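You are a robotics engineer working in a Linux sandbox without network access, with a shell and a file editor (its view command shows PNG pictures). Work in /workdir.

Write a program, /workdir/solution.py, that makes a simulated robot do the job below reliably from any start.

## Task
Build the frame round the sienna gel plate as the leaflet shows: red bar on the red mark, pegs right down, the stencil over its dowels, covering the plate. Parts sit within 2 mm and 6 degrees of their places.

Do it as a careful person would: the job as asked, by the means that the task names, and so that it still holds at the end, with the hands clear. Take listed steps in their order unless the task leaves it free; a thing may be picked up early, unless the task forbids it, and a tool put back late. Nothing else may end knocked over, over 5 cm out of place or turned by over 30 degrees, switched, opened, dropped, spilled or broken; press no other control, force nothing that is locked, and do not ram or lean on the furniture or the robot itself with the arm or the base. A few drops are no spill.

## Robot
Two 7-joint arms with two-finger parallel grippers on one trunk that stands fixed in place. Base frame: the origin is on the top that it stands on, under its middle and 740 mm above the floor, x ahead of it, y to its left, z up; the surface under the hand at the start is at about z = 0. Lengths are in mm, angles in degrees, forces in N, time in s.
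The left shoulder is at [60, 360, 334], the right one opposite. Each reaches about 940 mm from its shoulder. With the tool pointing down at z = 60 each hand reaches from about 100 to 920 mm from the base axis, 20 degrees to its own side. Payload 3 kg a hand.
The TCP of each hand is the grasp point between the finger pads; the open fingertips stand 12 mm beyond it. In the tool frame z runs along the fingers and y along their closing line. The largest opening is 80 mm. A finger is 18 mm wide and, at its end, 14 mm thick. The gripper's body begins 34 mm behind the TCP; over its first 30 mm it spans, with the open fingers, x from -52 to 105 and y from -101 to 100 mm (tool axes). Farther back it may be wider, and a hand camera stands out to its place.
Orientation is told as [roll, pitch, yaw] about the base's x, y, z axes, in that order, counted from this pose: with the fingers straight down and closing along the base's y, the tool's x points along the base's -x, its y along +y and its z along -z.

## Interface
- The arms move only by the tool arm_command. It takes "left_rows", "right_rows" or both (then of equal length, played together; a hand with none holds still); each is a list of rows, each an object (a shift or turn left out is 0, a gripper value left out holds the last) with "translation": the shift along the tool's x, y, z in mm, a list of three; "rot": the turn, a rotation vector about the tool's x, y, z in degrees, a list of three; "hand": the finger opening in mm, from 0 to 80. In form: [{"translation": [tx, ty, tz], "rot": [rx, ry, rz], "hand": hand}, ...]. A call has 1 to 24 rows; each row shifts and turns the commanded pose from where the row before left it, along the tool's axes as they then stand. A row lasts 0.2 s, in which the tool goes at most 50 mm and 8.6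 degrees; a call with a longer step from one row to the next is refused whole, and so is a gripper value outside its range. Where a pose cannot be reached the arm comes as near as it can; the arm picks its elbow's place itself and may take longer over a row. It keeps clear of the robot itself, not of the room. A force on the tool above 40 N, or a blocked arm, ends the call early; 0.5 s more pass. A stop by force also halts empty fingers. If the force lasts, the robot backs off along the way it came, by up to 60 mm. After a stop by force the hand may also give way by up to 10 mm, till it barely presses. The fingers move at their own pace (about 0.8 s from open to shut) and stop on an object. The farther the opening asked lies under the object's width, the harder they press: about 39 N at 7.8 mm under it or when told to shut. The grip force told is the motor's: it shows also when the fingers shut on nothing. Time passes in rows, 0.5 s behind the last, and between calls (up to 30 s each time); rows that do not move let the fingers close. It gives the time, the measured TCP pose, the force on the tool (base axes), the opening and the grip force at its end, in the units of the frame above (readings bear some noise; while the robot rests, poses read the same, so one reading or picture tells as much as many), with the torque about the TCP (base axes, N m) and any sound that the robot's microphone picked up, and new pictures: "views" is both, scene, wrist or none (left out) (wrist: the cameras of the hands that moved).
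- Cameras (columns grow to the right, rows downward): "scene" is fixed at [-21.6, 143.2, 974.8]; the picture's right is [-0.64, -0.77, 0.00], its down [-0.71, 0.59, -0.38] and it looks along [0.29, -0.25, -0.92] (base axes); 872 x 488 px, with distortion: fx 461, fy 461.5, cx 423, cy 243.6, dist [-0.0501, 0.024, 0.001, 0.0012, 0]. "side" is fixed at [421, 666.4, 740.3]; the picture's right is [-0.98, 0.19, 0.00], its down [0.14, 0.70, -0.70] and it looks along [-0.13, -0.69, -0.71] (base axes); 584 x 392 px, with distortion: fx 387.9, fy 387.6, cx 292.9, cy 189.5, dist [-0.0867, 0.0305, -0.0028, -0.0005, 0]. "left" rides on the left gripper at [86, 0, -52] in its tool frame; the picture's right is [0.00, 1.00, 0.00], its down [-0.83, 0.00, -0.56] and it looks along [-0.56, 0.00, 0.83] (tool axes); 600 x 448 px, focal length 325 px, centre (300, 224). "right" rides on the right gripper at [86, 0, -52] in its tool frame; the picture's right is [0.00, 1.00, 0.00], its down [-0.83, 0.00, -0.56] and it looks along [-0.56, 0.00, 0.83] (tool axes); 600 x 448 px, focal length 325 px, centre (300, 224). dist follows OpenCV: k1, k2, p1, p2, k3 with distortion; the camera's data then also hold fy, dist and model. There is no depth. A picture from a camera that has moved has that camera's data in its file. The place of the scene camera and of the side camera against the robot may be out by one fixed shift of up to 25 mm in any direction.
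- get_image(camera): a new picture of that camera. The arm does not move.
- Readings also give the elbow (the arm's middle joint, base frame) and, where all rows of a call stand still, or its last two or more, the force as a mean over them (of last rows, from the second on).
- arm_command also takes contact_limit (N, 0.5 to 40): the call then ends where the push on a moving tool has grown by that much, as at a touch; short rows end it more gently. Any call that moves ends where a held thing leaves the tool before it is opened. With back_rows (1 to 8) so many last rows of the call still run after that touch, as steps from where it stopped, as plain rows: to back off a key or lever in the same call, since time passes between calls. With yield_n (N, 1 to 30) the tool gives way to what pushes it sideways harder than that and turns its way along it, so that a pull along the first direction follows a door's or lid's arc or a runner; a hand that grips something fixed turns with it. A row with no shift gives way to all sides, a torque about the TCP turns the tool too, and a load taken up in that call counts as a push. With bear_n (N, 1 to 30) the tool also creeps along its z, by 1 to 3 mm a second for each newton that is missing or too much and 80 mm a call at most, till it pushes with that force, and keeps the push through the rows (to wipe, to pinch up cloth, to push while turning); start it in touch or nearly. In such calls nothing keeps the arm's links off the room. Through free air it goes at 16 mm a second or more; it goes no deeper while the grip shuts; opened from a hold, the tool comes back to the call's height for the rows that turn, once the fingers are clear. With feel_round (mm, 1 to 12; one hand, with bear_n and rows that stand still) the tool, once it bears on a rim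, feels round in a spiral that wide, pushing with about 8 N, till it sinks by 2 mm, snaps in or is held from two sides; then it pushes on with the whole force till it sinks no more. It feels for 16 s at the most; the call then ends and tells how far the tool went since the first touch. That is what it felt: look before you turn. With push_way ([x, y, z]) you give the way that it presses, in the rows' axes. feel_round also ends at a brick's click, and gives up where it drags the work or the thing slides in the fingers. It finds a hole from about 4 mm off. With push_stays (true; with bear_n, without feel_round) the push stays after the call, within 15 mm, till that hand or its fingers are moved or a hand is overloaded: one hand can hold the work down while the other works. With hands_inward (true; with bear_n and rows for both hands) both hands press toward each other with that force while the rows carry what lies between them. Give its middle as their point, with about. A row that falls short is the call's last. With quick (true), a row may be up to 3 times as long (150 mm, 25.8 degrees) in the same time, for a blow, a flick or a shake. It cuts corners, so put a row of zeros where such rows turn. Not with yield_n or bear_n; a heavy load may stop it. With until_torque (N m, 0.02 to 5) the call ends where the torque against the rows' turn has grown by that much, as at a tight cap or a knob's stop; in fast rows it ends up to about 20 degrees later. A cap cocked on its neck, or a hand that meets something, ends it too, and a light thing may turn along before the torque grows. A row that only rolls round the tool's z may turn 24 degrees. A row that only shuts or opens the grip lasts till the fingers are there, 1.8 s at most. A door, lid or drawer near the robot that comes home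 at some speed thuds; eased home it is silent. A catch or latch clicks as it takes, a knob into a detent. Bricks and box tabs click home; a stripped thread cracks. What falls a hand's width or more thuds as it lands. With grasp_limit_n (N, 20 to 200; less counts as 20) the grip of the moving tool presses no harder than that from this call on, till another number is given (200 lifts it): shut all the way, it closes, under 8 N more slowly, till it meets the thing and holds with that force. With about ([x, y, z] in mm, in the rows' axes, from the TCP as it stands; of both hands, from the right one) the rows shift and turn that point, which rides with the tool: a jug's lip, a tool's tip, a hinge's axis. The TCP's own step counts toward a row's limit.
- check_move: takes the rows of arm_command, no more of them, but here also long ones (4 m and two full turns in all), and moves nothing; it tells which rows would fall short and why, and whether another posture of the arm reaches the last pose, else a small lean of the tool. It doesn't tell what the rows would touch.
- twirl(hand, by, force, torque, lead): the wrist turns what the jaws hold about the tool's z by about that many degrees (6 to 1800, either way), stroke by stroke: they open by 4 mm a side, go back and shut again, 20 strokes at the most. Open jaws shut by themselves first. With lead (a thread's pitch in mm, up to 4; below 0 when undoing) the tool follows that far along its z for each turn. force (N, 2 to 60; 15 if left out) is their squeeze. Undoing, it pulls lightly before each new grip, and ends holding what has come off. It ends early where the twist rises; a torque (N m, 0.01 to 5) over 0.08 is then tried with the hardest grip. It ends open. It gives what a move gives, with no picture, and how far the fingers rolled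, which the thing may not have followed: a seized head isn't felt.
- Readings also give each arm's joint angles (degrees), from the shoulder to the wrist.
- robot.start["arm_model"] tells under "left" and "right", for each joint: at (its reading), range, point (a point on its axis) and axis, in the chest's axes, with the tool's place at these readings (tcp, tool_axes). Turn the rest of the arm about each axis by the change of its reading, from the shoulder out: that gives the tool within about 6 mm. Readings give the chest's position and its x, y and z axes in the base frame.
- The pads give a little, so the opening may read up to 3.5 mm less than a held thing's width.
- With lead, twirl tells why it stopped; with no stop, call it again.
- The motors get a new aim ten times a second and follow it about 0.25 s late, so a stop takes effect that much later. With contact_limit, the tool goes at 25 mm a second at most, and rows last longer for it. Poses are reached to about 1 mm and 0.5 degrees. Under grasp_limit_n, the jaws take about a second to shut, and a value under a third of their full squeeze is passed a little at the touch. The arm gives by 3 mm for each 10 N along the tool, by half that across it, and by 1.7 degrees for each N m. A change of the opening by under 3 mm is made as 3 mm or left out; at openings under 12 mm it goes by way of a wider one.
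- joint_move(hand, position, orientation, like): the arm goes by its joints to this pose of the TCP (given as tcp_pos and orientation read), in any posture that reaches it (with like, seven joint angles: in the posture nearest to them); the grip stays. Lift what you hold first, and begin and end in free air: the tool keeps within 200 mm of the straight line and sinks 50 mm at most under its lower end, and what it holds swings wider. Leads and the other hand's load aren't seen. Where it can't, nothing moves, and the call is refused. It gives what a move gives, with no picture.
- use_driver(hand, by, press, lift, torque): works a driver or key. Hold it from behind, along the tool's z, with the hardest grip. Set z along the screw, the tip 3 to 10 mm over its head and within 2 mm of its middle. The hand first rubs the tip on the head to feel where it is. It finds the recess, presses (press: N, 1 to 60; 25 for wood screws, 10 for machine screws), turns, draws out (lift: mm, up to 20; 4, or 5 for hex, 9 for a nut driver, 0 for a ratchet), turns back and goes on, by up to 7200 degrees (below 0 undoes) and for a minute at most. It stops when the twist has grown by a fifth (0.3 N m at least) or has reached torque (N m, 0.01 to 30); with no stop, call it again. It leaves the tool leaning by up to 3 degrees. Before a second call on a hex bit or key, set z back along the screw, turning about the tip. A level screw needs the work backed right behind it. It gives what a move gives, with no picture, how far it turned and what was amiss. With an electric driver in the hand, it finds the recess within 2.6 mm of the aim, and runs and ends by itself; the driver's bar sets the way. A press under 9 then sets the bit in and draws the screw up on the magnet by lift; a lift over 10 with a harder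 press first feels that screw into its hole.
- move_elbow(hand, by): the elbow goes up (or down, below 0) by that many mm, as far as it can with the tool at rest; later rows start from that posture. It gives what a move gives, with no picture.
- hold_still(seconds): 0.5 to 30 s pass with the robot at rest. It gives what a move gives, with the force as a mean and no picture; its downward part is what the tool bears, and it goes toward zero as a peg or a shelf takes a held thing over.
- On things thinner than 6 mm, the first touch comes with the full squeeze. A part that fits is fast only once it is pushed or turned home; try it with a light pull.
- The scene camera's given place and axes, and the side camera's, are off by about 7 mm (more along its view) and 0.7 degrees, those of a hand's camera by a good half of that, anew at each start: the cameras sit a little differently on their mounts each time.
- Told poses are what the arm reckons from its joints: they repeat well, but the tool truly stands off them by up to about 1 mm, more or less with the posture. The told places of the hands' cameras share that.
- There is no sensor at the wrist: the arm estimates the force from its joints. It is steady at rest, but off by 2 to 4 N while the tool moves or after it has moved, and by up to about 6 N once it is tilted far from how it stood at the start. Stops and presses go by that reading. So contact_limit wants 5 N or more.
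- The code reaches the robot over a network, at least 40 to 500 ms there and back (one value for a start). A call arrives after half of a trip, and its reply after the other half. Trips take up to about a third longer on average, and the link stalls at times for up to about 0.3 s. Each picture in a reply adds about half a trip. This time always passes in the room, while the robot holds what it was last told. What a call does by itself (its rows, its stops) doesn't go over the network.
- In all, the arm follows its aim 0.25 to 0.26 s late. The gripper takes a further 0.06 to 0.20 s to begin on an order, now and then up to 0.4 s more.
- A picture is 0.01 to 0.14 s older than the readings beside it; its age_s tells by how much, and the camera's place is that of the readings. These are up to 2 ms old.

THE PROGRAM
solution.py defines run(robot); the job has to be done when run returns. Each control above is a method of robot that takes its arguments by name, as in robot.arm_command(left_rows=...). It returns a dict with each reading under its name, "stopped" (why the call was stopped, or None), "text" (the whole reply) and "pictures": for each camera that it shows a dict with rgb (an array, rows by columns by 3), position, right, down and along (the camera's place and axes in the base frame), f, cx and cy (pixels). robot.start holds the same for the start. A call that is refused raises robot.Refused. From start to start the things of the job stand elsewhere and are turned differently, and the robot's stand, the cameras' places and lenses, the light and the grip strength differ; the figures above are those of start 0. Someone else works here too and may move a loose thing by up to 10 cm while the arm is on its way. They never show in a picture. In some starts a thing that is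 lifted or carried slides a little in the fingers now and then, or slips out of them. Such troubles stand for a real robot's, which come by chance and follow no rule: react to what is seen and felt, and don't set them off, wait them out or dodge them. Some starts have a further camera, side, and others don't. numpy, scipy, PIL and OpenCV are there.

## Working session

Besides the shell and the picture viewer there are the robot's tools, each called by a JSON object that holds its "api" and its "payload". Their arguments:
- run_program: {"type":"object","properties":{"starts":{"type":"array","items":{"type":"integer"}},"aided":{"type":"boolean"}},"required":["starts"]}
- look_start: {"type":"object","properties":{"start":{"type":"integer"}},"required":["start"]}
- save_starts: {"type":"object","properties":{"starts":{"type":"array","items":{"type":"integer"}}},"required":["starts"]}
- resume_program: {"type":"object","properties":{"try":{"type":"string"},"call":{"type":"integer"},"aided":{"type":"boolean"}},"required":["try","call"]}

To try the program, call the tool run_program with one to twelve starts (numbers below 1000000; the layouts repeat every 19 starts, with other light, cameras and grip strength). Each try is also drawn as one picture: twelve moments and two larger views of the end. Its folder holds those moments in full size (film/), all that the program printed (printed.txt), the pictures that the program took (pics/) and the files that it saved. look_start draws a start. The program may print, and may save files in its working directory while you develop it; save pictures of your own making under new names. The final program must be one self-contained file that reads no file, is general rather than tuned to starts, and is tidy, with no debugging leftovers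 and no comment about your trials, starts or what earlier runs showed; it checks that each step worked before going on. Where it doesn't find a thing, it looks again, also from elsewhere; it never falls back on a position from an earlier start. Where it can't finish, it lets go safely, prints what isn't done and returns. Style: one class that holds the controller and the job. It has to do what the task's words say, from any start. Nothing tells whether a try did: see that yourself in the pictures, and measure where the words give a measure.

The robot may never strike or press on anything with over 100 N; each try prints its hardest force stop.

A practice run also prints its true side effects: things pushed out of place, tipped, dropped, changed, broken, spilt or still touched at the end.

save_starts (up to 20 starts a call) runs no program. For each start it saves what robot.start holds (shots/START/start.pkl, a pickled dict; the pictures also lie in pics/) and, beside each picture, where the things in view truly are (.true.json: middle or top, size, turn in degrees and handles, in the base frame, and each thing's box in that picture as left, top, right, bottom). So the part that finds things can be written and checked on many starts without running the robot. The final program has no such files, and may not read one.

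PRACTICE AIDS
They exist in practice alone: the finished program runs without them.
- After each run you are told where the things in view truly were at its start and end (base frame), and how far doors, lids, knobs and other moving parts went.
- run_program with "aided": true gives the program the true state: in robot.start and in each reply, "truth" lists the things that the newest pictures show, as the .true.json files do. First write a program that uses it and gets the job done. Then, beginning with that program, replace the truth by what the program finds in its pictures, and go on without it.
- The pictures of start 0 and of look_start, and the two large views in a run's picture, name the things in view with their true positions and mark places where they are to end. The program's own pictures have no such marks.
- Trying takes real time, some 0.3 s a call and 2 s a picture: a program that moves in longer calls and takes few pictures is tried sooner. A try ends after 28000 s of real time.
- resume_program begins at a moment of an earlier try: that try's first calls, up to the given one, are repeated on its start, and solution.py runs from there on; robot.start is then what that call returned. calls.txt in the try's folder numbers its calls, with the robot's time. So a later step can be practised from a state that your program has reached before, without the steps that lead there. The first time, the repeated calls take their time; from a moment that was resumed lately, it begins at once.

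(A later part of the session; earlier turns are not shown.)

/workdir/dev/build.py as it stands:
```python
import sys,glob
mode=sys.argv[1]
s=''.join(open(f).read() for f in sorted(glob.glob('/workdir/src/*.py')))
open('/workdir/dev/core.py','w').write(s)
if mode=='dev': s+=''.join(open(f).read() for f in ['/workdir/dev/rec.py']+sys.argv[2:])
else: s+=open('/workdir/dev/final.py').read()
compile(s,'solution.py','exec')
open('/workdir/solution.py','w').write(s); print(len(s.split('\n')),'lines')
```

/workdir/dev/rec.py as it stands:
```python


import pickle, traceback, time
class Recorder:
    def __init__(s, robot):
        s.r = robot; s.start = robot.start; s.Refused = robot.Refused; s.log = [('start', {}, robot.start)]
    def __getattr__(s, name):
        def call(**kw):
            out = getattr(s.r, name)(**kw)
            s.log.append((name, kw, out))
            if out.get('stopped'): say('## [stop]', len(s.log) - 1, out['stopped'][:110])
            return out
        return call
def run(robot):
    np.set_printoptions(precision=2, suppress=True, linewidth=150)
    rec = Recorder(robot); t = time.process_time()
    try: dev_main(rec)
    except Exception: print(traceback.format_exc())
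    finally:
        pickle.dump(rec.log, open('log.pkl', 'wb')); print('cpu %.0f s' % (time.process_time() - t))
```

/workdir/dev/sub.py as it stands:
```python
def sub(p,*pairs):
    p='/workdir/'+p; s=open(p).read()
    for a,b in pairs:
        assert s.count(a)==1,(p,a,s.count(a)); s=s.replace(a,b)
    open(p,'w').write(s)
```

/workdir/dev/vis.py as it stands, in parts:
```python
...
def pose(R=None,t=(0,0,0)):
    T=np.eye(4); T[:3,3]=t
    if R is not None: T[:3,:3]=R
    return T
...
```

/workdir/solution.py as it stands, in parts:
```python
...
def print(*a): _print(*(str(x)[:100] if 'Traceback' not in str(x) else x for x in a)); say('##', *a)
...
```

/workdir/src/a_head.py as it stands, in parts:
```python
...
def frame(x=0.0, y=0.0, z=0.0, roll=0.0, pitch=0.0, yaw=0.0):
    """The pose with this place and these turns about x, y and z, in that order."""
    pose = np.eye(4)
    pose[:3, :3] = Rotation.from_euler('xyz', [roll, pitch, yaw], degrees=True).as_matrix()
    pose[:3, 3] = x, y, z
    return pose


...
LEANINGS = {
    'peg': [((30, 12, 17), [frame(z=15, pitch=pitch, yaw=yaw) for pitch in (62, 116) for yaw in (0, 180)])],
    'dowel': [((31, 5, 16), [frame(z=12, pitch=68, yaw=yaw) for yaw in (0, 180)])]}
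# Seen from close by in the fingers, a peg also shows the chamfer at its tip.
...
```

```bash
cd /workdir && sed -n 260,500p src/f_job.py; cat dev/t_lean.py; cat dev/mkresume.py
```

```text
    def nudge_poses(self, slot, seat, end):
        """The poses in which the shut fingers just touch this end of the seated bar."""
        return [self.grip_at(seat, 4, yaw, slide=(KINDS[slot.kind].points[:, 0].max() + 9) * end) for yaw in (0, 180)]

    def nudge(self, hand, slot, seat, end, beyond):
        """Pushes a bar lengthwise from this end, to a little beyond its place, so that it drops in."""
        push = min(self.nudge_poses(slot, seat, end), key=lambda pose: self.strain(hand, pose))
        back = seat[:3, 0] * end
        self.travel(hand, nudged(push, 11 * back + 26 * UP), opening=0)
        self.move(hand, [nudged(push, 11 * back)], 4, contact_limit=10)
        self.play(hand, self.rows(self.tool(hand), [nudged(push, -beyond * back)], 1, 1))
        self.move(hand, [nudged(push, 4 * back), nudged(push, 4 * back + 35 * UP)], 6)

    def push_down(self, hand, goal, entry, firmness):
        """Pushes the tool down to the goal step by step, giving way sideways. Gives how far it is short.

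        It pushes gently while it is still entry mm or more above the goal, then with up to firmness N."""
        self.play(hand, [{}] * 2)
        idle, before = self.force(hand), np.inf
        for _ in range(45):
            shift, push = gap(self.tool(hand), goal)[0], self.force(hand) - idle
            short = -shift[2]
            bottomed = short < 1 and before - short < 0.4 and push[2] > 6
            if short < -1.2 or bottomed or push[2] > (min(firmness, 17) if short > entry else firmness):
                break
            step = np.r_[np.clip(0.35 * shift[:2] + 0.06 * push[:2], -0.6, 0.6), -2.0] @ self.tool(hand)[:3, :3]
            before = short
            self.play(hand, [{'translation': (step / 2).tolist()}] * 2 + [{}] * 2)
        self.play(hand, self.rows(self.tool(hand), [raised(self.tool(hand), max(0, push[2] - 3) * 0.3)], 2, 1))
        return short

    def put_straight_in(self, slot, depth, firmness, aside=0):
        """Lowers a peg, a dowel or the stencil by depth mm into its place, feeling round where it catches."""
        hand = self.load.hand
        goal = self.aim(slot, depth + 7, aside) @ inv(self.load.pose)
        self.move(hand, [raised(goal, depth + 6)], 4, 1)
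        self.move(hand, [raised(goal, depth + 2)], 1.5, 1)
        for attempt in range(3):
            if attempt:
                down = -UP @ self.tool(hand)[:3, :3]
                self.play(hand, [{}] * 3, bear_n=12, feel_round=2 + attempt, push_way=down.tolist())
                self.rise(hand, 2)
                if short > depth - 4 > -gap(self.tool(hand), goal)[0][2] - 3:
                    goal[:2, 3] = self.tool(hand)[:2, 3]
            short = self.push_down(hand, goal, depth - 2.5, firmness)
            if short < 1.2:
                break
        if short > depth - 4:
            self.rise(hand, 20, 4)
            raise RuntimeError(f'the {slot.kind} does not go in')
        self.release(hand, 11)

    def stand_over(self, slot, lift, opening):
        """Brings a hand over a place. Gives that hand, and its pose with the fingertips on the seated part."""
        top, seat = KINDS[slot.kind].points[:, 2].max(), self.base @ slot.pose
        hand, goal = self.easiest([self.grip_at(frame(*seat[:3, 3]), top, yaw) for yaw in range(0, 360, 30)])
        self.travel(hand, raised(goal, lift), opening=opening)
        return hand, goal

    def press(self, slot, proud):
        """Presses a part that stands proud of its place down with the shut fingertips."""
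        hand, goal = self.stand_over(slot, proud + 25, 0)
        if self.play(hand, self.rows(self.tool(hand), [raised(goal, proud + 3)], 3, 2), contact_limit=8):
            self.rise(hand, 3)
        self.push_down(hand, goal, np.inf, 33)
        self.rise(hand, 30)
        return hand

    def straighten(self, slot, lean):
        """Squeezes a rod that leans this way in its hole upright between the flat pads."""
        model = KINDS[slot.kind]
        upright = frame(*(self.base @ slot.pose)[:3, 3], yaw=heading(lean) + 90)
        hand, grip = self.easiest([self.grip_at(upright, model.tips + 2, yaw) for yaw in (0, 180)])
        self.travel(hand, raised(grip, 30), opening=model.width + 14)
        self.move(hand, [grip], 4, contact_limit=10)
        self.set_fingers(hand, 0)
        self.release(hand, 14)
        return hand

    def measure(self, hand, slot):
        """Looks at a place from the hand over it, and from high above.

        Gives the pose of the part there and how far its corners are out along its own axes, or None."""
        model, views = KINDS[slot.kind], []
        self.rise(hand, 35, 20, opening=80, look=True)
        for view in (self.view(hand), self.look_down(hand, self.base[0, 3] + 15, self.base[1, 3], 250)):
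            self.track_base(view, [(model, self.base @ slot.pose)])
            views.append((view, self.base))
        for view, base in views:
            view.camera, view.tool = (self.base @ inv(base) @ pose for pose in (view.camera, view.tool))
        seat = self.base @ slot.pose
        doubt = (0.7, 0.7, 3, 2, 2, 1) if model.rods else (3, 2, 3, 3, 2, 1)
        guesses = [seat @ frame(z=lift) for lift in (0, 3, 8, 14)]
        guesses += [seat @ frame(0, y, 4, roll) for y in (-2, 2) for roll in (24, -24) if slot.kind.endswith('bar')]
        pose, quality = self.best_fit(model, guesses, [view for view, _ in views], doubt, self.work(), reach=6)
        return (pose, placed(inv(seat) @ pose, model.solids[0]) - model.solids[0]) if quality > 0.35 else None

    def confirm(self, slot, hand=None):
        """Makes sure that the part in this place sits right down, and touches it up if need be.

        hand is the one that has just let go of it."""
        is_bar, is_rod = slot.kind.endswith('bar'), bool(KINDS[slot.kind].rods)
        limits = [1.8] * 4 if is_bar else [1.6 if hand and is_rod else 2.3, 2.3, 2.3, 2.3]
        hand = hand or self.stand_over(slot, 30, 80)[0]
        for attempt, limit in enumerate(limits):
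            found = self.measure(hand, slot)
            if found is None:
                slot.filled = False
                raise self.lost(slot.kind, self.base @ slot.pose, 'is not seen in its place')
            pose, errors = found
            along, across, proud = errors.mean(0)
            slot.done = proud < 1.2 and np.abs(errors).max() < limit
            if slot.done:
                return
            if is_bar and attempt < 3 and np.abs(errors[:, 1]).max() < 3 and abs(along) < 10 and proud < 10:
                end, seat = np.sign(along), self.base @ slot.pose
                hand = self.easiest(self.nudge_poses(slot, seat, end))[0]
                self.nudge(hand, slot, seat, end, 0.7 + 0.7 * attempt)
            elif is_rod and proud < 1.2 and 2 < np.degrees(norm(pose[:2, 2])) < 14:
                hand = self.straighten(slot, pose[:3, 2])
            elif not is_bar and max(abs(along), abs(across)) < 3:
                hand = self.press(slot, errors[:, 2].max())
            else:
                slot.filled = False
                self.parts.append(SimpleNamespace(kind=slot.kind, pose=pose, merit=0.5, rivals=[]))
                break
        raise RuntimeError(f'the {slot.kind} does not sit right down')

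    # ------------------------------------------------------------------ the job

    def fetch(self, slot, moves=3):
        """Gets a part for this place into a hand, the right way up. One that lies on the base is taken first."""
        for name in KINDS:
            if name == slot.kind or name in self.last_seen:
                self.survey([name], self.last_seen.get(name))
        if not self.loose(slot.kind):
            self.survey([slot.kind], self.last_seen.get(slot.kind), doubtful=True)
        if not self.loose(slot.kind):
            self.mistaken = []
            raise RuntimeError(f'no {slot.kind} is found')

        def rank(part):
            place = placed(inv(self.base), part.pose[:3, 3])
            return (np.abs(place[:2]) > (105, 130)).any(), part.pose[2, 2] < 0.8, norm(place - slot.pose[:3, 3])
        parts = sorted(self.loose(slot.kind), key=rank)
        for part in parts:
            upright, lying = part.pose[2, 2] > 0.8, KINDS[part.kind].rods and abs(part.pose[2, 2]) < 0.8
            if upright and self.pick(part, slot) or lying and self.stand_up(part, slot):
                return
            if moves and self.rearrange(part, slot):
                return self.fetch(slot, moves - 1)
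        self.mistaken += parts
        self.parts = [part for part in self.parts if part.kind != slot.kind]
        raise RuntimeError(f'no hand can take the {slot.kind}')

    def install(self, slot):
        """Does one step of the leaflet: fetches the part, puts it in and checks it."""
        if self.base_lost:
            self.find_base()
        if slot.filled:
            return self.confirm(slot)
        self.fetch(slot)
        hand = self.load.hand
        if slot.kind == 'side bar':
            self.put_side_bar(slot)
        elif slot.kind == 'peg':
            self.put_straight_in(slot, 23.6, 28)
        elif slot.kind == 'dowel':
            self.put_straight_in(slot, 16, 32)
        elif slot.kind == 'stencil':
            self.put_straight_in(slot, 20, 15, aside=28)
        else:
            self.put_cross_bar(slot)
        slot.filled = True
        self.confirm(slot, hand)

    def put_aside(self):
        """Sets the load down on a free spot or, failing that, on whatever lies under it."""
        hand = self.load.hand
        try:
            self.rise(hand, 25, 5)
            upright = tool_pose(self.tool(hand)[:3, 3], self.wrist_yaw(hand, self.tool(hand))[0])
            part = SimpleNamespace(kind=self.load.kind, pose=upright @ self.load.pose)
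            spots = sorted(self.free_spots(part), key=lambda spot: self.strain(hand, spot @ inv(self.load.pose)))
            if spots:
                self.set_down(spots[0])
        except RuntimeError as trouble:
            print(f'Setting down: {trouble}')
        if self.load:
            tool = self.tool(hand)
            self.last_seen[self.load.kind] = tool[:3, 3]
            self.play(hand, self.rows(tool, [raised(tool, 20 - tool[2, 3])], 2, 2), contact_limit=7)
            self.release(hand)

    def recover(self):
        """Puts down what is still held and draws both hands up."""
        if self.load:
            self.last_seen[self.load.kind] = self.tool(self.load.hand)[:3, 3]
            if self.opening(self.load.hand) > 4:
                self.put_aside()
        self.load = None
        for hand in HANDS:
            if self.tool(hand)[2, 3] < 150:
                self.release(hand)

    def persist(self, title, tries, step, *arguments):
        """Tries a step till it works, clearing up after each failure. Gives whether it worked."""
        for attempt in range(tries + 1):
            try:
                if attempt:
                    self.recover()
                if attempt < tries:
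                    step(*arguments)
                    return True
            except (RuntimeError, self.robot.Refused) as trouble:
                print(f'{title}: {trouble}')
        return False

    def prepare(self):
        """Finds the base, calibrates both hand cameras on it and looks for the parts."""
        self.find_base()
        for hand in HANDS:
            self.calibrate(self.other(hand))
        self.survey(list(KINDS))

    def build(self):
        """Does the steps in their order, as far as they work, and takes the hands away."""
        if self.persist('Looking round', 3, self.prepare):
            for slot in self.slots:
                self.tried = []
                if not self.persist(f'Fitting a {slot.kind}', 12, self.install, slot):
                    break
        for hand in HANDS:
            self.persist('Clearing the hands', 2, self.park, hand)
        left = [slot.kind for slot in self.slots if not slot.done]
        print(f'Not done: {", ".join(left)}.' if left else 'The frame is built.')
"""offline: how well are dropped (tilted or lying) rods found in the logged look-down views?"""
import sys,glob; sys.path.insert(0,'/workdir/dev')
from replay import *
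for run in sys.argv[2:]:
    log=load(run); cs=cases(run); done={}
    for i,(n,k,r) in enumerate(log):
        if not i or not r.get('pictures'): continue
        h=next(iter(r['pictures']))
        for t in r.get('truth',[]):
            kind='peg' if 'peg' in t['name'] else 'dowel' if 'dowel' in t['name'] else None
            if not kind or 'tilt' not in t or not 20<t['tilt']<160: continue
            b=builder(run,i,log,cs); v=b.view(h)
            if v.camera[2,2]>-.98 or v.camera[2,3]<200 or v.opening<70 or kind not in b.last_seen: continue
            px=b.project(v,np.array(t['centre']))[0]
            if (np.abs(px-v.centre)>(270,190)).any() or not b.visible(v,np.array([t['centre']]),[b.fingers(v)])[0]: continue
            key=(kind,*np.round(np.array(t['centre'])/6)); done[key]=done.get(key,0)+1
            if done[key]>int(sys.argv[1]): continue
            f=b.find(v,kind); f=[p for p in f if not any(s.done and s.kind==kind and b.clash(KINDS[kind],p.pose,b.base@s.pose) for s in b.slots)]
            near=[p for p in f if norm(p.pose[:2,3]-t['centre'][:2])<25]; p=near[0] if near else None
            tl=lambda p:np.degrees(np.arccos(p.pose[2,2]))
            print(run[4:],i,kind,np.array(t['centre']).astype(int),t['tilt'],'->',p and 'm%.2f t%.0f err%s'%(p.merit,tl(p),(p.pose[:3,3]-t['centre']).round()),flush=True)
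    del log,cs
"""dev/mkresume.py RUN CALL [NSLOTS] [python statements]: writes dev/resume.py with the builder's state at that call"""
import sys,base64; sys.path.insert(0,'/workdir/dev')
from replay import *
run,i=sys.argv[1],int(sys.argv[2]); log=load(run); b=builder(run,i,log)
v={k:x for k,x in vars(b).items() if k not in ('robot','state')}
j={h+'_joint angles':log[0][2][h+'_joint angles'] for h in HANDS}
print([(s.kind,s.filled,s.done) for s in b.slots if s.filled], b.load and b.load.kind, [(p.kind,p.pose[:3,3].round()) for p in b.parts])
open('/workdir/dev/resume.py','w').write(f'''
import base64; TRIES = 4
def dev_main(robot):
    b = FrameBuilder(robot); v, j = pickle.loads(base64.b64decode({base64.b64encode(pickle.dumps((v,j)))!r}))
    vars(b).update(v); b.state = robot.start; robot.start = {{**robot.start, **j}}
    {sys.argv[4] if len(sys.argv)>4 else 'pass'}
    try:
        for slot in [s for s in b.slots if not s.done][:{sys.argv[3] if len(sys.argv)>3 else 11}]:
            b.tried = []
            if not b.persist(slot.kind, TRIES, b.install, slot): break
    finally: pickle.dump(CASES, open('cases.pkl', 'wb'))
''')
```

```bash
cd /workdir && cat dev/sub.py | head -20 && python - <<'E'
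import sys; sys.path.insert(0,'dev')
from sub import sub
sub('src/a_head.py',("""    'peg': [((30, 12, 17), [frame(z=15, pitch=pitch, yaw=yaw) for pitch in (62, 116) for yaw in (0, 180)])],
""","""    'peg': [((30, 12, 17), [frame(z=15, pitch=pitch, yaw=yaw) for pitch in (44, 62, 116) for yaw in (0, 180)])],
"""))
E
python dev/build.py dev dev/trace.py && time python dev/t_lean.py 3 051_start128 051_start131 051_start127 051_start124
```

```text
def sub(p,*pairs):
    p='/workdir/'+p; s=open(p).read()
    for a,b in pairs:
        assert s.count(a)==1,(p,a,s.count(a)); s=s.replace(a,b)
    open(p,'w').write(s)
1566 lines
start128 375 peg [ 463 -298   19] 80 -> m0.42 t82 err[ 0.  1. -0.]
start128 443 peg [ 254 -225   26] 49 -> m0.49 t44 err[-0.  1. -0.]
start128 455 peg [ 254 -225   26] 49 -> m0.50 t43 err[-0.  2.  0.]
start128 467 peg [ 254 -225   26] 49 -> m0.49 t43 err[-1.  2.  0.]
start128 502 peg [ 463 -298   19] 80 -> m0.22 t0 err[-11.   6.  10.]
start128 505 peg [ 463 -298   19] 80 -> m0.41 t82 err[ 0.  1. -0.]
start128 629 peg [393 106  19] 80 -> m0.49 t82 err[ 2.  2. -0.]
start128 643 peg [393 106  19] 80 -> m0.44 t82 err[ 0.  0. -0.]
start128 649 peg [393 106  19] 80 -> m0.34 t82 err[ 0. -1.  0.]
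start128 696 peg [414  34  28] 63 -> m0.50 t63 err[ 0. -0. -1.]
start128 699 peg [414  34  28] 63 -> m0.46 t63 err[ 1. -0. -1.]
start128 702 peg [414  34  28] 63 -> m0.44 t62 err[ 1. -2. -2.]
start131 417 peg [ 252 -238   32] 41 -> m0.46 t0 err[ 1. -5. -2.]
start127 249 peg [460  43  19] 80 -> m0.39 t82 err[-0. -0. -0.]
start127 287 peg [460  43  19] 80 -> m0.48 t82 err[-0. -0. -0.]
start127 307 peg [ 255 -141   29] 23 -> m0.46 t0 err[ 0. -5.  1.]
start127 322 peg [ 255 -141   29] 23 -> m0.54 t0 err[ 0. -6.  1.]
start127 337 peg [ 255 -141   29] 23 -> m0.52 t0 err[ 0. -6.  1.]
start127 371 peg [460  43  19] 80 -> m0.38 t82 err[-0. -1. -0.]
start127 476 peg [451 229  19] 80 -> m0.45 t82 err[-1. -0. -0.]
start127 484 peg [451 229  19] 80 -> m0.35 t61 err[ -2. -10.   8.]
start127 490 peg [451 229  19] 80 -> m0.51 t82 err[-0.  0. -0.]
start127 590 peg [ 414 -189   19] 80 -> m0.37 t82 err[ 0. -0. -0.]
start127 636 peg [491 -34  19] 80 -> m0.37 t82 err[-0.  0. -0.]
start124 388 peg [202 -34  15] 118 -> m0.46 t118 err[ 0.  0. -0.]
start124 396 peg [202 -34  15] 118 -> m0.48 t118 err[ 0. -0. -0.]
start124 401 peg [202 -34  15] 118 -> m0.46 t118 err[-1. -1. -0.]
real	0m40.084s
user	0m40.822s
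sys	0m1.328s
```

```bash
cd /workdir && python - <<'E'
import sys; sys.path.insert(0,'dev')
from sub import sub
sub('src/a_head.py',("for pitch in (44, 62, 116)","for pitch in (48, 62, 116)"))
sub('src/f_job.py',("KINDS[part.kind].rods and abs(part.pose[2, 2]) < 0.8\n            if upright","KINDS[part.kind].rods and abs(part.pose[2, 2]) < 0.3\n            if upright"))
E
python dev/build.py dev dev/trace.py; grep -v note_parts runs/051_start124/trace.txt | awk '$1>=370 && $1<=445' | cut -c1-170 | head -40; grep -v note_parts runs/051_start128/trace.txt | awk '$1>=425 && $1<=470' | cut -c1-170 | head -30;  grep -v note_parts runs/051_start128/trace.txt | tail -22 | cut -c1-170
```

```text
1566 lines
 371  870s look_again: peg (244.1 -268.1 29.5|z 0.00 -0.00 1.00|x-0) q0.72 ERR[-0.9 -1.1 -0.5] t0/0
 374  876s look_again: peg (244.0 -267.9 29.6|z 0.00 -0.00 1.00|x-0) q0.58 ERR[-1.0 -0.9 -0.4] t0/0
 375  878s grasp: left w14.0 f45 held (-0.1 0.0 20.2|z 0.00 0.01 -1.00|x75)
 376  880s ways_round: [205.4 97.5]
 383  892s recover: done
 389  902s plan: peg (194.8 -33.3 17.5|z -0.00 0.00 1.00|x-0) -> right cost 0.9 open 34 grip (194.8 -33.3 37.8|z 0.00 0.00 -1.00|x-45) put (256.5 97.3 54.0|z -0.00 0.00 -
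 393  914s recover: hover q0.27 (197.5 -37.1 17.5|z -0.00 -0.00 1.00|x-0) ERR[-4.5 -3.1 2.5] t0/62 !!
 402  933s plan: peg (245.8 -315.9 30.5|z -0.00 -0.00 1.00|x-0) -> left cost 2.2 open 34 grip (245.8 -315.9 52.7|z -0.18 -0.18 -0.97|x45) put (256.5 97.3 55.9|z -0.25 0.0
 404  941s look_again: peg (245.1 -317.8 30.5|z -0.00 -0.00 1.00|x-0) q0.69 ERR[0.1 -0.8 0.5] t0/0
 407  947s look_again: peg (245.0 -317.9 30.5|z -0.00 0.00 1.00|x-0) q0.59 ERR[-0.0 -0.9 0.5] t0/0
 408  950s grasp: left w14.4 f44 held (5.9 0.0 21.9|z -0.27 -0.00 -0.96|x46)
 409  951s ways_round: [205.6 97.4]
 413  961s fit_load: peg held (6.0 0.0 21.8|z -0.27 0.00 -0.96|x-16) w14.4 ERR[1.4 -1.2 0.9] t0/1
 432  994s push_down: short -0.3 off [0.2 0.1 0.0]
 438 1010s fit: track_base base q0.82 [-1.8 1.2 -0.4 0.0 0.2 -0.2]
 438 1010s measure: peg err mean [-0.3 0.4 -0.5] max 0.6 base [319.3 7.6 24.7] ERR[-0.5 0.3 -0.4] t1/0
 438 1010s plan: peg (201.3 -34.4 18.9|z -0.98 0.15 0.14|x171) -> none !!
 439 1010s plan: peg (201.3 -34.4 18.9|z -0.98 0.15 0.14|x171) -> left cost 1.3 open 34 grip (201.3 -34.4 28.3|z -0.21 0.03 -0.98|x-9) put (344.4 -190.5 28.7|z -0.21 0.03
 444 1025s recover: hover q0.26 (205.7 -36.4 18.7|z -0.98 0.13 0.14|x171) ERR[3.7 -2.4 3.7] t82/62 !!
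 425 1268s look_again: peg (244.8 -366.6 29.5|z -0.00 0.00 1.00|x-0) q0.71 ERR[-0.2 0.4 -0.5] t0/0
 428 1274s look_again: peg (245.1 -366.6 29.6|z -0.00 -0.00 1.00|x-0) q0.52 ERR[0.1 0.4 -0.4] t0/0
 429 1275s grasp: left w14.6 f34 held (6.4 0.0 20.7|z -0.26 -0.00 -0.96|x46)
 430 1276s ways_round: [255.2 -242.8]
 437 1286s recover: done
 446 1304s plan: peg (253.0 -218.3 41.5|z -0.00 0.00 1.00|x-0) -> left cost 0.0 open 34 grip (253.0 -218.3 61.8|z 0.00 0.00 -1.00|x60) put (255.8 -182.3 53.4|z -0.00 0.00
 450 1314s recover: hover q0.26 (257.3 -215.6 41.5|z 0.00 -0.00 1.00|x-0) ERR[3.3 9.4 15.5] t0/49 !!
 458 1327s plan: peg (252.7 -216.4 41.5|z 0.00 -0.00 1.00|x0) -> left cost 0.2 open 34 grip (252.7 -216.4 61.8|z 0.00 0.00 -1.00|x105) put (255.8 -182.3 53.4|z 0.00 -0.00
 462 1338s recover: hover q0.30 (250.9 -213.8 41.5|z -0.00 0.00 -1.00|x-0) ERR[-3.1 11.2 15.5] t0/49 !!
1305 2768s look_again: peg (253.4 -216.9 41.5|z -0.00 -0.00 1.00|x-0) q0.30 ERR[-0.6 8.1 15.5] t0/49 !!
## Fitting a peg: the peg is not where it was seen
1310 2776s recover: hover q0.26 (255.1 -213.7 41.5|z 0.00 0.00 1.00|x-0) ERR[1.1 11.3 15.5] t0/49 !!
1318 2791s plan: peg (251.9 -214.0 41.5|z 0.00 0.00 -1.00|x0) -> left cost 1.2 open 34 grip (251.9 -214.0 61.8|z 0.00 0.00 -1.00|x120) put (433.7 84.6 49.5|z -0.00 -0.00 
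## Fitting a peg: the peg is not where it was seen
1322 2802s recover: hover q0.24 (250.9 -212.0 41.5|z 0.00 0.00 -1.00|x0) ERR[-3.1 13.0 15.5] t0/49 !!
1367 2871s plan: peg (252.8 -215.1 41.5|z 0.00 0.00 1.00|x-0) -> left cost 1.2 open 34 grip (252.8 -215.1 63.7|z 0.18 0.18 -0.97|x45) put (383.8 -181.5 55.5|z 0.18 0.18 -
1370 2880s look_again: peg (258.2 -210.7 41.5|z 0.00 -0.00 1.00|x-0) q0.37 ERR[4.2 14.3 15.5] t0/49 !!
## Fitting a peg: the peg is not where it was seen
1375 2888s recover: hover q0.21 (254.6 -209.0 41.5|z 0.00 -0.00 1.00|x-0) ERR[0.6 16.0 15.5] t0/49 !!
## Fitting a peg: no peg is found
1449 3000s recover: done
1457 3013s plan: peg (253.7 -214.6 41.5|z -0.00 -0.00 1.00|x-0) -> left cost 1.3 open 34 grip (253.7 -214.6 63.7|z -0.22 -0.13 -0.97|x30) put (383.8 -181.5 55.5|z -0.22 -
1460 3022s look_again: peg (256.0 -219.5 41.5|z -0.00 0.00 1.00|x0) q0.30 ERR[2.0 5.5 15.5] t0/49 !!
## Fitting a peg: the peg is not where it was seen
1465 3030s recover: hover q0.23 (258.1 -218.7 41.5|z -0.00 0.00 1.00|x0) ERR[4.1 6.3 15.5] t0/49 !!
1473 3045s plan: peg (253.8 -216.9 38.5|z 0.00 -0.00 1.00|x0) -> left cost 1.9 open 34 grip (253.8 -216.9 58.8|z 0.00 0.00 -1.00|x-45) put (383.8 -181.5 53.5|z 0.00 -0.00
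## Fitting a peg: the peg is not where it was seen
1478 3059s recover: hover q0.28 (251.9 -221.8 38.5|z 0.00 -0.00 1.00|x-0) ERR[-2.1 3.2 12.5] t0/49 !!
## Not done: peg, dowel, dowel, stencil.
elbow y -392 j4 164 joint_moves 118
## cpu 655 s
```

```bash
cd /workdir && python dev/mkresume.py 051_start128 437 1 'b.load=None; b.last_seen["peg"]=np.array([255.,-242.,60.])' | cut -c1-600 && python dev/build.py dev dev/trace.py dev/resume.py
```

```text
[('side bar', True, np.True_), ('side bar', True, np.True_), ('red bar', True, np.True_), ('pale bar', True, np.True_), ('peg', True, np.True_)] None [('stencil', array([439., 215.,  19.])), ('dowel', array([279., 202.,  30.])), ('dowel', array([245.,  98.,  30.])), ('peg', array([ 246., -414.,   30.])), ('peg', array([ 463., -297.,   19.]))]
1577 lines
```

{"api": "resume_program", "payload": {"try": "runs/051_start128", "call": 437, "aided": true}}

```text
start 128: the program ran to its end; ended at 1369 s after 47 calls; force stops 0; side effects: none; picture: runs/052_start128/film.png
truly, at the start (base frame, mm): dark side bar middle [420.0, 118.0, 22.0], turned -96.0 degrees; dark side bar middle [385.0, -267.0, 22.0], turned -92.0 degrees; pale front bar middle [385.0, -327.0, 20.0], turned 1.0 degrees; red back bar middle [414.0, -418.0, 20.0], turned 161.0 degrees; yellow peg middle [245.0, -267.0, 30.0], turned -90.0 degrees; yellow peg middle [245.0, -317.0, 30.0], turned -90.0 degrees; yellow peg middle [245.0, -367.0, 30.0], turned -90.0 degrees; yellow peg middle [245.0, -417.0, 30.0], turned -90.0 degrees; register dowel middle [245.0, 98.0, 30.0], turned -90.0 degrees; register dowel middle [279.0, 202.0, 30.0], turned -7.0 degrees; framed pebble stencil middle [486.0, 219.0, 19.0], turned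 94.0 degrees; frame leaflet middle [620.0, -92.0, 133.0], turned -90.0 degrees; gel plate base middle [320.0, -92.0, 26.0], turned -90.0 degrees; frame project board middle [355.0, -92.0, 16.0], turned -90.0 degrees; teal t-shirt middle [329.0, -596.0, 32.0], its own corners (two of the hem, then the upper outer ends) [[242.0, -603.0, 2.0], [314.0, -591.0, 1.0], [374.0, -694.0, 1.0], [270.0, -520.0, 1.0]], the middle of its top edge [416.0, -619.0, 2.0], 21% lying open
truly, at the end (base frame, mm): dark side bar middle [320.0, -2.0, 31.0], turned -90.0 degrees; dark side bar middle [320.0, -182.0, 31.0], turned -90.0 degrees; pale front bar middle [256.0, -92.0, 32.0], turned 90.0 degrees; red back bar middle [384.0, -93.0, 32.0], turned -90.0 degrees; yellow peg middle [463.0, -298.0, 19.0], turned 9.0 degrees; yellow peg middle [384.0, -3.0, 34.0], turned -90.0 degrees; yellow peg middle [253.0, -225.0, 26.0], turned -106.0 degrees; yellow peg middle [256.0, -182.0, 34.0], turned -90.0 degrees; register dowel middle [245.0, 98.0, 30.0], turned -90.0 degrees; register dowel middle [279.0, 202.0, 30.0], turned -7.0 degrees; framed pebble stencil middle [486.0, 219.0, 19.0], turned 94.0 degrees; gel plate base middle [320.0, -92.0, 26.0], turned -90.0 degrees; frame project board middle [355.0, -92.0, 16.0], turned -90.0 degrees; frame leaflet middle [620.0, -92.0, 133.0], turned -90.0 degrees; teal t-shirt middle [329.0, -596.0, 32.0], its own corners (two of the hem, then the upper outer ends) [[242.0, -603.0, 2.0], [314.0, -591.0, 1.0], [374.0, -694.0, 1.0], [270.0, -520.0, 1.0]], the middle of its top edge [416.0, -619.0, 2.0], 21% lying open
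cpu 3 s
```

```bash
cd /workdir && python dev/mkresume.py 051_start128 437 3 'b.load=None; b.last_seen["peg"]=np.array([255.,-242.,60.])' | cut -c1-100 && python dev/build.py dev dev/trace.py dev/resume.py
```

```text
[('side bar', True, np.True_), ('side bar', True, np.True_), ('red bar', True, np.True_), ('pale bar
1577 lines
```

{"api": "resume_program", "payload": {"try": "runs/051_start128", "call": 437, "aided": true}}

```text
start 128: the program ran to its end; ended at 1638 s after 204 calls; force stops 0; side effects: none; picture: runs/053_start128/film.png
truly, at the start (base frame, mm): dark side bar middle [420.0, 118.0, 22.0], turned -96.0 degrees; dark side bar middle [385.0, -267.0, 22.0], turned -92.0 degrees; pale front bar middle [385.0, -327.0, 20.0], turned 1.0 degrees; red back bar middle [414.0, -418.0, 20.0], turned 161.0 degrees; yellow peg middle [245.0, -267.0, 30.0], turned -90.0 degrees; yellow peg middle [245.0, -317.0, 30.0], turned -90.0 degrees; yellow peg middle [245.0, -367.0, 30.0], turned -90.0 degrees; yellow peg middle [245.0, -417.0, 30.0], turned -90.0 degrees; register dowel middle [245.0, 98.0, 30.0], turned -90.0 degrees; register dowel middle [279.0, 202.0, 30.0], turned -7.0 degrees; framed pebble stencil middle [486.0, 219.0, 19.0], turned 94.0 degrees; frame leaflet middle [620.0, -92.0, 133.0], turned -90.0 degrees; gel plate base middle [320.0, -92.0, 26.0], turned -90.0 degrees; frame project board middle [355.0, -92.0, 16.0], turned -90.0 degrees; teal t-shirt middle [329.0, -596.0, 32.0], its own corners (two of the hem, then the upper outer ends) [[242.0, -603.0, 2.0], [314.0, -591.0, 1.0], [374.0, -694.0, 1.0], [270.0, -520.0, 1.0]], the middle of its top edge [416.0, -619.0, 2.0], 21% lying open
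truly, at the end (base frame, mm): dark side bar middle [320.0, -2.0, 31.0], turned -90.0 degrees; dark side bar middle [320.0, -183.0, 31.0], turned -90.0 degrees; pale front bar middle [256.0, -92.0, 32.0], turned 90.0 degrees; red back bar middle [384.0, -92.0, 32.0], turned -90.0 degrees; yellow peg middle [384.0, -183.0, 34.0], turned 38.0 degrees; yellow peg middle [384.0, -2.0, 34.0], turned -90.0 degrees; yellow peg middle [256.0, -2.0, 34.0], turned -121.0 degrees; yellow peg middle [256.0, -183.0, 34.0], turned -90.0 degrees; register dowel middle [245.0, 98.0, 30.0], turned -90.0 degrees; register dowel middle [279.0, 202.0, 30.0], turned -7.0 degrees; framed pebble stencil middle [486.0, 219.0, 19.0], turned 94.0 degrees; gel plate base middle [320.0, -92.0, 26.0], turned -90.0 degrees; frame project board middle [355.0, -92.0, 16.0], turned -90.0 degrees; frame leaflet middle [620.0, -92.0, 133.0], turned -90.0 degrees; spotted cloth middle [332.0, 421.0, 15.0], its own corners [[468.0, 491.0, 1.0], [253.0, 501.0, 1.0], [205.0, 343.0, 1.0], [448.0, 353.0, 2.0]], 38% lying open
cpu 9 s
```

```bash
cd /workdir; grep -v note_parts runs/053_start128/trace.txt | cut -c1-200 | head -60; python dev/mkresume.py 051_start124 383 3 'b.load=None; b.last_seen["peg"]=np.array([205.,-30.,60.])' | cut -c1-400 && python dev/build.py dev dev/trace.py dev/resume.py
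```

```text
   9 1305s plan: peg (246.0 -414.5 29.5|z -0.00 0.00 1.00|x0) -> left cost 3.0 open 34 grip (246.0 -414.5 52.7|z -0.35 -0.35 -0.87|x45) put (255.8 -182.3 56.2|z -0.35 -0.35 -0.87|x45)
  12 1314s look_again: peg (245.2 -416.2 29.5|z -0.00 0.00 1.00|x-0) q0.57 ERR[0.2 0.8 -0.5] t0/0
  15 1319s look_again: peg (245.2 -416.5 29.3|z -0.00 -0.00 1.00|x0) q0.71 ERR[0.2 0.5 -0.7] t0/0
  16 1321s grasp: left w14.6 f32 held (12.2 0.0 20.6|z -0.50 -0.00 -0.86|x49)
  17 1322s ways_round: [255.7 -242.4]
  21 1328s fit_load: peg held (12.1 0.3 20.5|z -0.50 -0.02 -0.87|x49) w14.6 ERR[-0.2 0.6 -0.2] t1/1
  41 1357s push_down: short -0.1 off [-0.0 0.2 -0.1]
  47 1369s measure: peg err mean [0.3 0.6 0.6] max 0.7 base [319.6 -92.5 23.8] ERR[-0.3 0.1 -0.2] t1/0
  48 1369s plan: peg (253.6 -224.1 25.7|z -0.12 0.70 0.70|x106) -> left cost 3.3 open 34 grip (254.8 -231.0 36.0|z -0.06 0.37 -0.93|x100) put (390.2 107.9 31.5|z -0.15 -0.36 -0.92|x55)
  50 1376s look_again: peg (253.2 -225.6 25.8|z -0.11 0.75 0.65|x107) q0.77 ERR[0.2 -0.6 -0.2] t49/49
  53 1382s look_again: peg (253.3 -224.4 27.2|z -0.12 0.75 0.66|x107) q0.68 ERR[0.3 0.6 1.2] t49/49
  54 1383s grasp: left w6.6 f33 held (4.9 0.0 11.3|z 0.95 -0.01 -0.33|x-17)
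  55 1385s ways_round: [202.9 -242.5] [203.2 57.5]
  56 1385s in_reach: via NO left left hand would fall short: row 2 (row 2: the arm would meet the robot's body; short by 26.0 mm and 3.0 degree !!
## [stop] 61 stopped in row 13 (left hand): the force on the tool changed by as much as was asked; the commanded pose now l
  67 1407s plan: peg (389.8 105.4 19.4|z 0.55 0.84 0.00|x57) -> right cost 0.3 open 34 grip (383.7 96.3 27.2|z 0.00 0.00 -1.00|x-123) put (435.0 -13.3 122.7|z 0.00 0.71 -0.71|x-90)
  69 1415s look_again: peg (388.8 101.9 19.4|z 0.55 0.83 0.00|x56) q0.69 ERR[-1.2 -1.1 0.4] t90/80 !!
  72 1420s look_again: peg (389.4 102.2 19.5|z 0.56 0.83 0.00|x57) q0.45 ERR[-0.6 -0.8 0.5] t90/80 !!
  73 1422s grasp: right w6.7 f33 held (-11.4 0.0 8.4|z -1.00 -0.01 -0.00|x180)
  83 1432s fit_load: peg held (-11.9 -0.0 9.4|z -0.98 -0.00 -0.19|x180) w6.6 ERR[0.5 0.1 -1.2] t34/35
  86 1441s fit: hand_over peg q0.55 [-0.5 -0.3 0.3 0.1 0.1 -0.0]
  89 1446s grasp: left w14.1 f33 held (0.0 0.0 21.9|z -0.00 0.00 -1.00|x-0)
  94 1458s ways_round: [444.7 57.4] [255.7 57.6]
  98 1465s fit_load: peg held (0.1 0.1 22.1|z 0.01 -0.00 -1.00|x75) w14.1 ERR[-0.4 0.4 -0.5] t0/1
 118 1494s push_down: short 0.0 off [-0.3 -0.1 0.1]
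 123 1504s measure: peg err mean [0.2 -0.1 -0.4] max 0.5 base [320.1 -92.2 23.6] ERR[0.2 -0.3 -1.4] t0/0
 123 1504s plan: peg (463.2 -297.2 19.0|z 0.02 -0.99 0.14|x-89) -> none !!
 126 1510s plan: peg (463.2 -297.2 19.0|z 0.02 -0.99 0.14|x-89) -> right cost 2.5 open 54 grip (463.2 -297.2 26.8|z 0.00 0.00 -1.00|x-179) put (390.1 105.8 26.0|z -0.00 -0.00 -1.00|x-179)
 128 1515s look_again: peg (463.3 -297.4 18.6|z 0.03 -0.99 0.14|x-89) q0.74 ERR[0.3 0.6 -0.4] t82/80
 131 1520s look_again: peg (462.8 -297.9 18.7|z 0.06 -0.99 0.14|x-89) q0.61 ERR[-0.2 0.1 -0.3] t82/80
 132 1522s grasp: right w34.4 f33 held (0.3 0.0 7.6|z -0.03 -0.99 -0.13|x-89)
 133 1524s ways_round: [445.3 57.9]
 142 1541s plan: peg (390.1 105.8 18.2|z 0.02 -0.99 0.14|x-89) -> left cost 0.0 open 34 grip (389.9 116.8 26.0|z 0.00 0.00 -1.00|x91) put (435.0 13.5 124.6|z 0.00 -0.60 -0.80|x90)
 144 1547s look_again: peg (387.9 106.5 18.6|z -0.07 -0.99 0.14|x-89) q0.77 ERR[-0.1 -0.5 -0.4] t82/80
 147 1553s look_again: peg (387.5 106.7 18.9|z -0.07 -0.99 0.14|x-89) q0.52 ERR[-0.5 -0.3 -0.1] t82/80
 148 1554s grasp: left w6.7 f33 held (-11.5 0.0 8.2|z -0.99 0.00 -0.13|x173)
 158 1564s fit_load: peg held (-9.5 0.0 7.1|z -0.99 0.00 -0.17|x175) w6.7 ERR[-0.9 2.0 -0.5] t43/44 !!
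 167 1577s fit: hand_over peg q0.54 [0.4 0.3 0.3 -0.2 0.0 0.0]
 170 1582s grasp: right w14.3 f33 held (-0.1 0.0 22.4|z -0.00 0.00 -1.00|x-0)
 175 1594s ways_round: [445.1 -182.4]
 179 1600s fit_load: peg held (1.3 -0.1 21.5|z -0.02 0.01 -1.00|x-105) w14.3 ERR[0.5 -0.6 -0.5] t1/1
 199 1628s push_down: short -0.7 off [-0.3 -0.1 -0.4]
 204 1638s measure: peg err mean [-0.4 -0.2 -0.6] max 0.6 base [320.2 -91.5 24.1] ERR[-0.5 1.1 -1.1] t0/0
## cpu 9 s
[('side bar', True, np.True_), ('side bar', True, np.True_), ('red bar', True, np.True_), ('pale bar', True, np.True_), ('peg', True, np.True_), ('peg', True, np.True_)] None [('stencil', array([417., 390.,  15.])), ('dowel', array([171., 175.,  18.])), ('dowel', array([167., 274.,  18.])), ('peg', array([ 246., -316.,   30.]))]
1577 lines
```

{"api": "resume_program", "payload": {"try": "runs/051_start124", "call": 383, "aided": true}}

```text
start 124: the program ran to its end; ended at 1197 s after 151 calls; force stops 0; side effects: none; picture: runs/054_start124/film.png
truly, at the start (base frame, mm): dark side bar middle [367.0, 210.0, 22.0], turned 93.0 degrees; dark side bar middle [385.0, -167.0, 22.0], turned -92.0 degrees; pale front bar middle [385.0, -227.0, 20.0], turned 1.0 degrees; red back bar middle [419.0, -301.0, 20.0], turned -171.0 degrees; yellow peg middle [245.0, -167.0, 30.0], turned -90.0 degrees; yellow peg middle [245.0, -217.0, 30.0], turned -90.0 degrees; yellow peg middle [245.0, -267.0, 30.0], turned -90.0 degrees; yellow peg middle [245.0, -317.0, 30.0], turned -90.0 degrees; register dowel middle [171.0, 174.0, 18.0], turned 99.0 degrees; register dowel middle [167.0, 273.0, 18.0], turned 1.0 degrees; framed pebble stencil middle [408.0, 346.0, 27.0], turned -11.0 degrees; frame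 leaflet middle [620.0, 8.0, 133.0], turned -90.0 degrees; spotted cloth middle [332.0, 521.0, 15.0], its own corners [[468.0, 591.0, 1.0], [253.0, 601.0, 1.0], [205.0, 443.0, 1.0], [448.0, 453.0, 2.0]], 38% lying open; gel plate base middle [320.0, 8.0, 26.0], turned -90.0 degrees; frame project board middle [355.0, 8.0, 16.0], turned -90.0 degrees
truly, at the end (base frame, mm): dark side bar middle [320.0, -81.0, 31.0], turned 90.0 degrees; dark side bar middle [320.0, 99.0, 31.0], turned 90.0 degrees; pale front bar middle [256.0, 9.0, 32.0], turned 90.0 degrees; red back bar middle [384.0, 9.0, 32.0], turned -90.0 degrees; yellow peg middle [383.0, 99.0, 34.0], turned -90.0 degrees; yellow peg middle [256.0, -81.0, 34.0], turned -92.0 degrees; yellow peg middle [384.0, -81.0, 34.0], turned 27.0 degrees; yellow peg middle [256.0, 99.0, 34.0], turned -150.0 degrees; register dowel middle [384.0, -32.0, 42.0], turned 99.0 degrees; register dowel middle [167.0, 273.0, 18.0], turned 1.0 degrees; framed pebble stencil middle [408.0, 347.0, 27.0], turned -11.0 degrees; gel plate base middle [320.0, 8.0, 26.0], turned -90.0 degrees; frame project board middle [355.0, 8.0, 16.0], turned -90.0 degrees; frame leaflet middle [620.0, 8.0, 133.0], turned -90.0 degrees; spotted cloth middle [332.0, 521.0, 15.0], its own corners [[468.0, 591.0, 1.0], [253.0, 601.0, 1.0], [205.0, 443.0, 1.0], [448.0, 453.0, 2.0]], 38% lying open
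cpu 8 s
```

```bash
cd /workdir; python dev/build.py final && cp solution.py dev/final_055.py && rm -rf dev/src_055 && cp -r src dev/src_055 && awk 'length>120' solution.py | wc -l; tail -12 solution.py; grep -n "truth\|pickle\|open(\|debug\|TODO" solution.py; grep -c "^class " solution.py; python -m pyflakes solution.py 2>&1 | head; python - <<'E'
import ast,re
s=open('/workdir/solution.py').read(); t=ast.parse(s)
names=[n.name for n in ast.walk(t) if isinstance(n,ast.FunctionDef)]+[x.id for n in t.body if isinstance(n,ast.Assign) for x in n.targets if isinstance(x,ast.Name)]
print([n for n in names if len(re.findall(r'\b'+n+r'\b',s))<2])
E
```

```text
1492 lines
0
            for slot in self.slots:
                self.tried = []
                if not self.persist(f'Fitting a {slot.kind}', 12, self.install, slot):
                    break
        for hand in HANDS:
            self.persist('Clearing the hands', 2, self.park, hand)
        left = [slot.kind for slot in self.slots if not slot.done]
        print(f'Not done: {", ".join(left)}.' if left else 'The frame is built.')


def run(robot):
    FrameBuilder(robot).build()
1
python3.13: No module named pyflakes
['__init__']
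```

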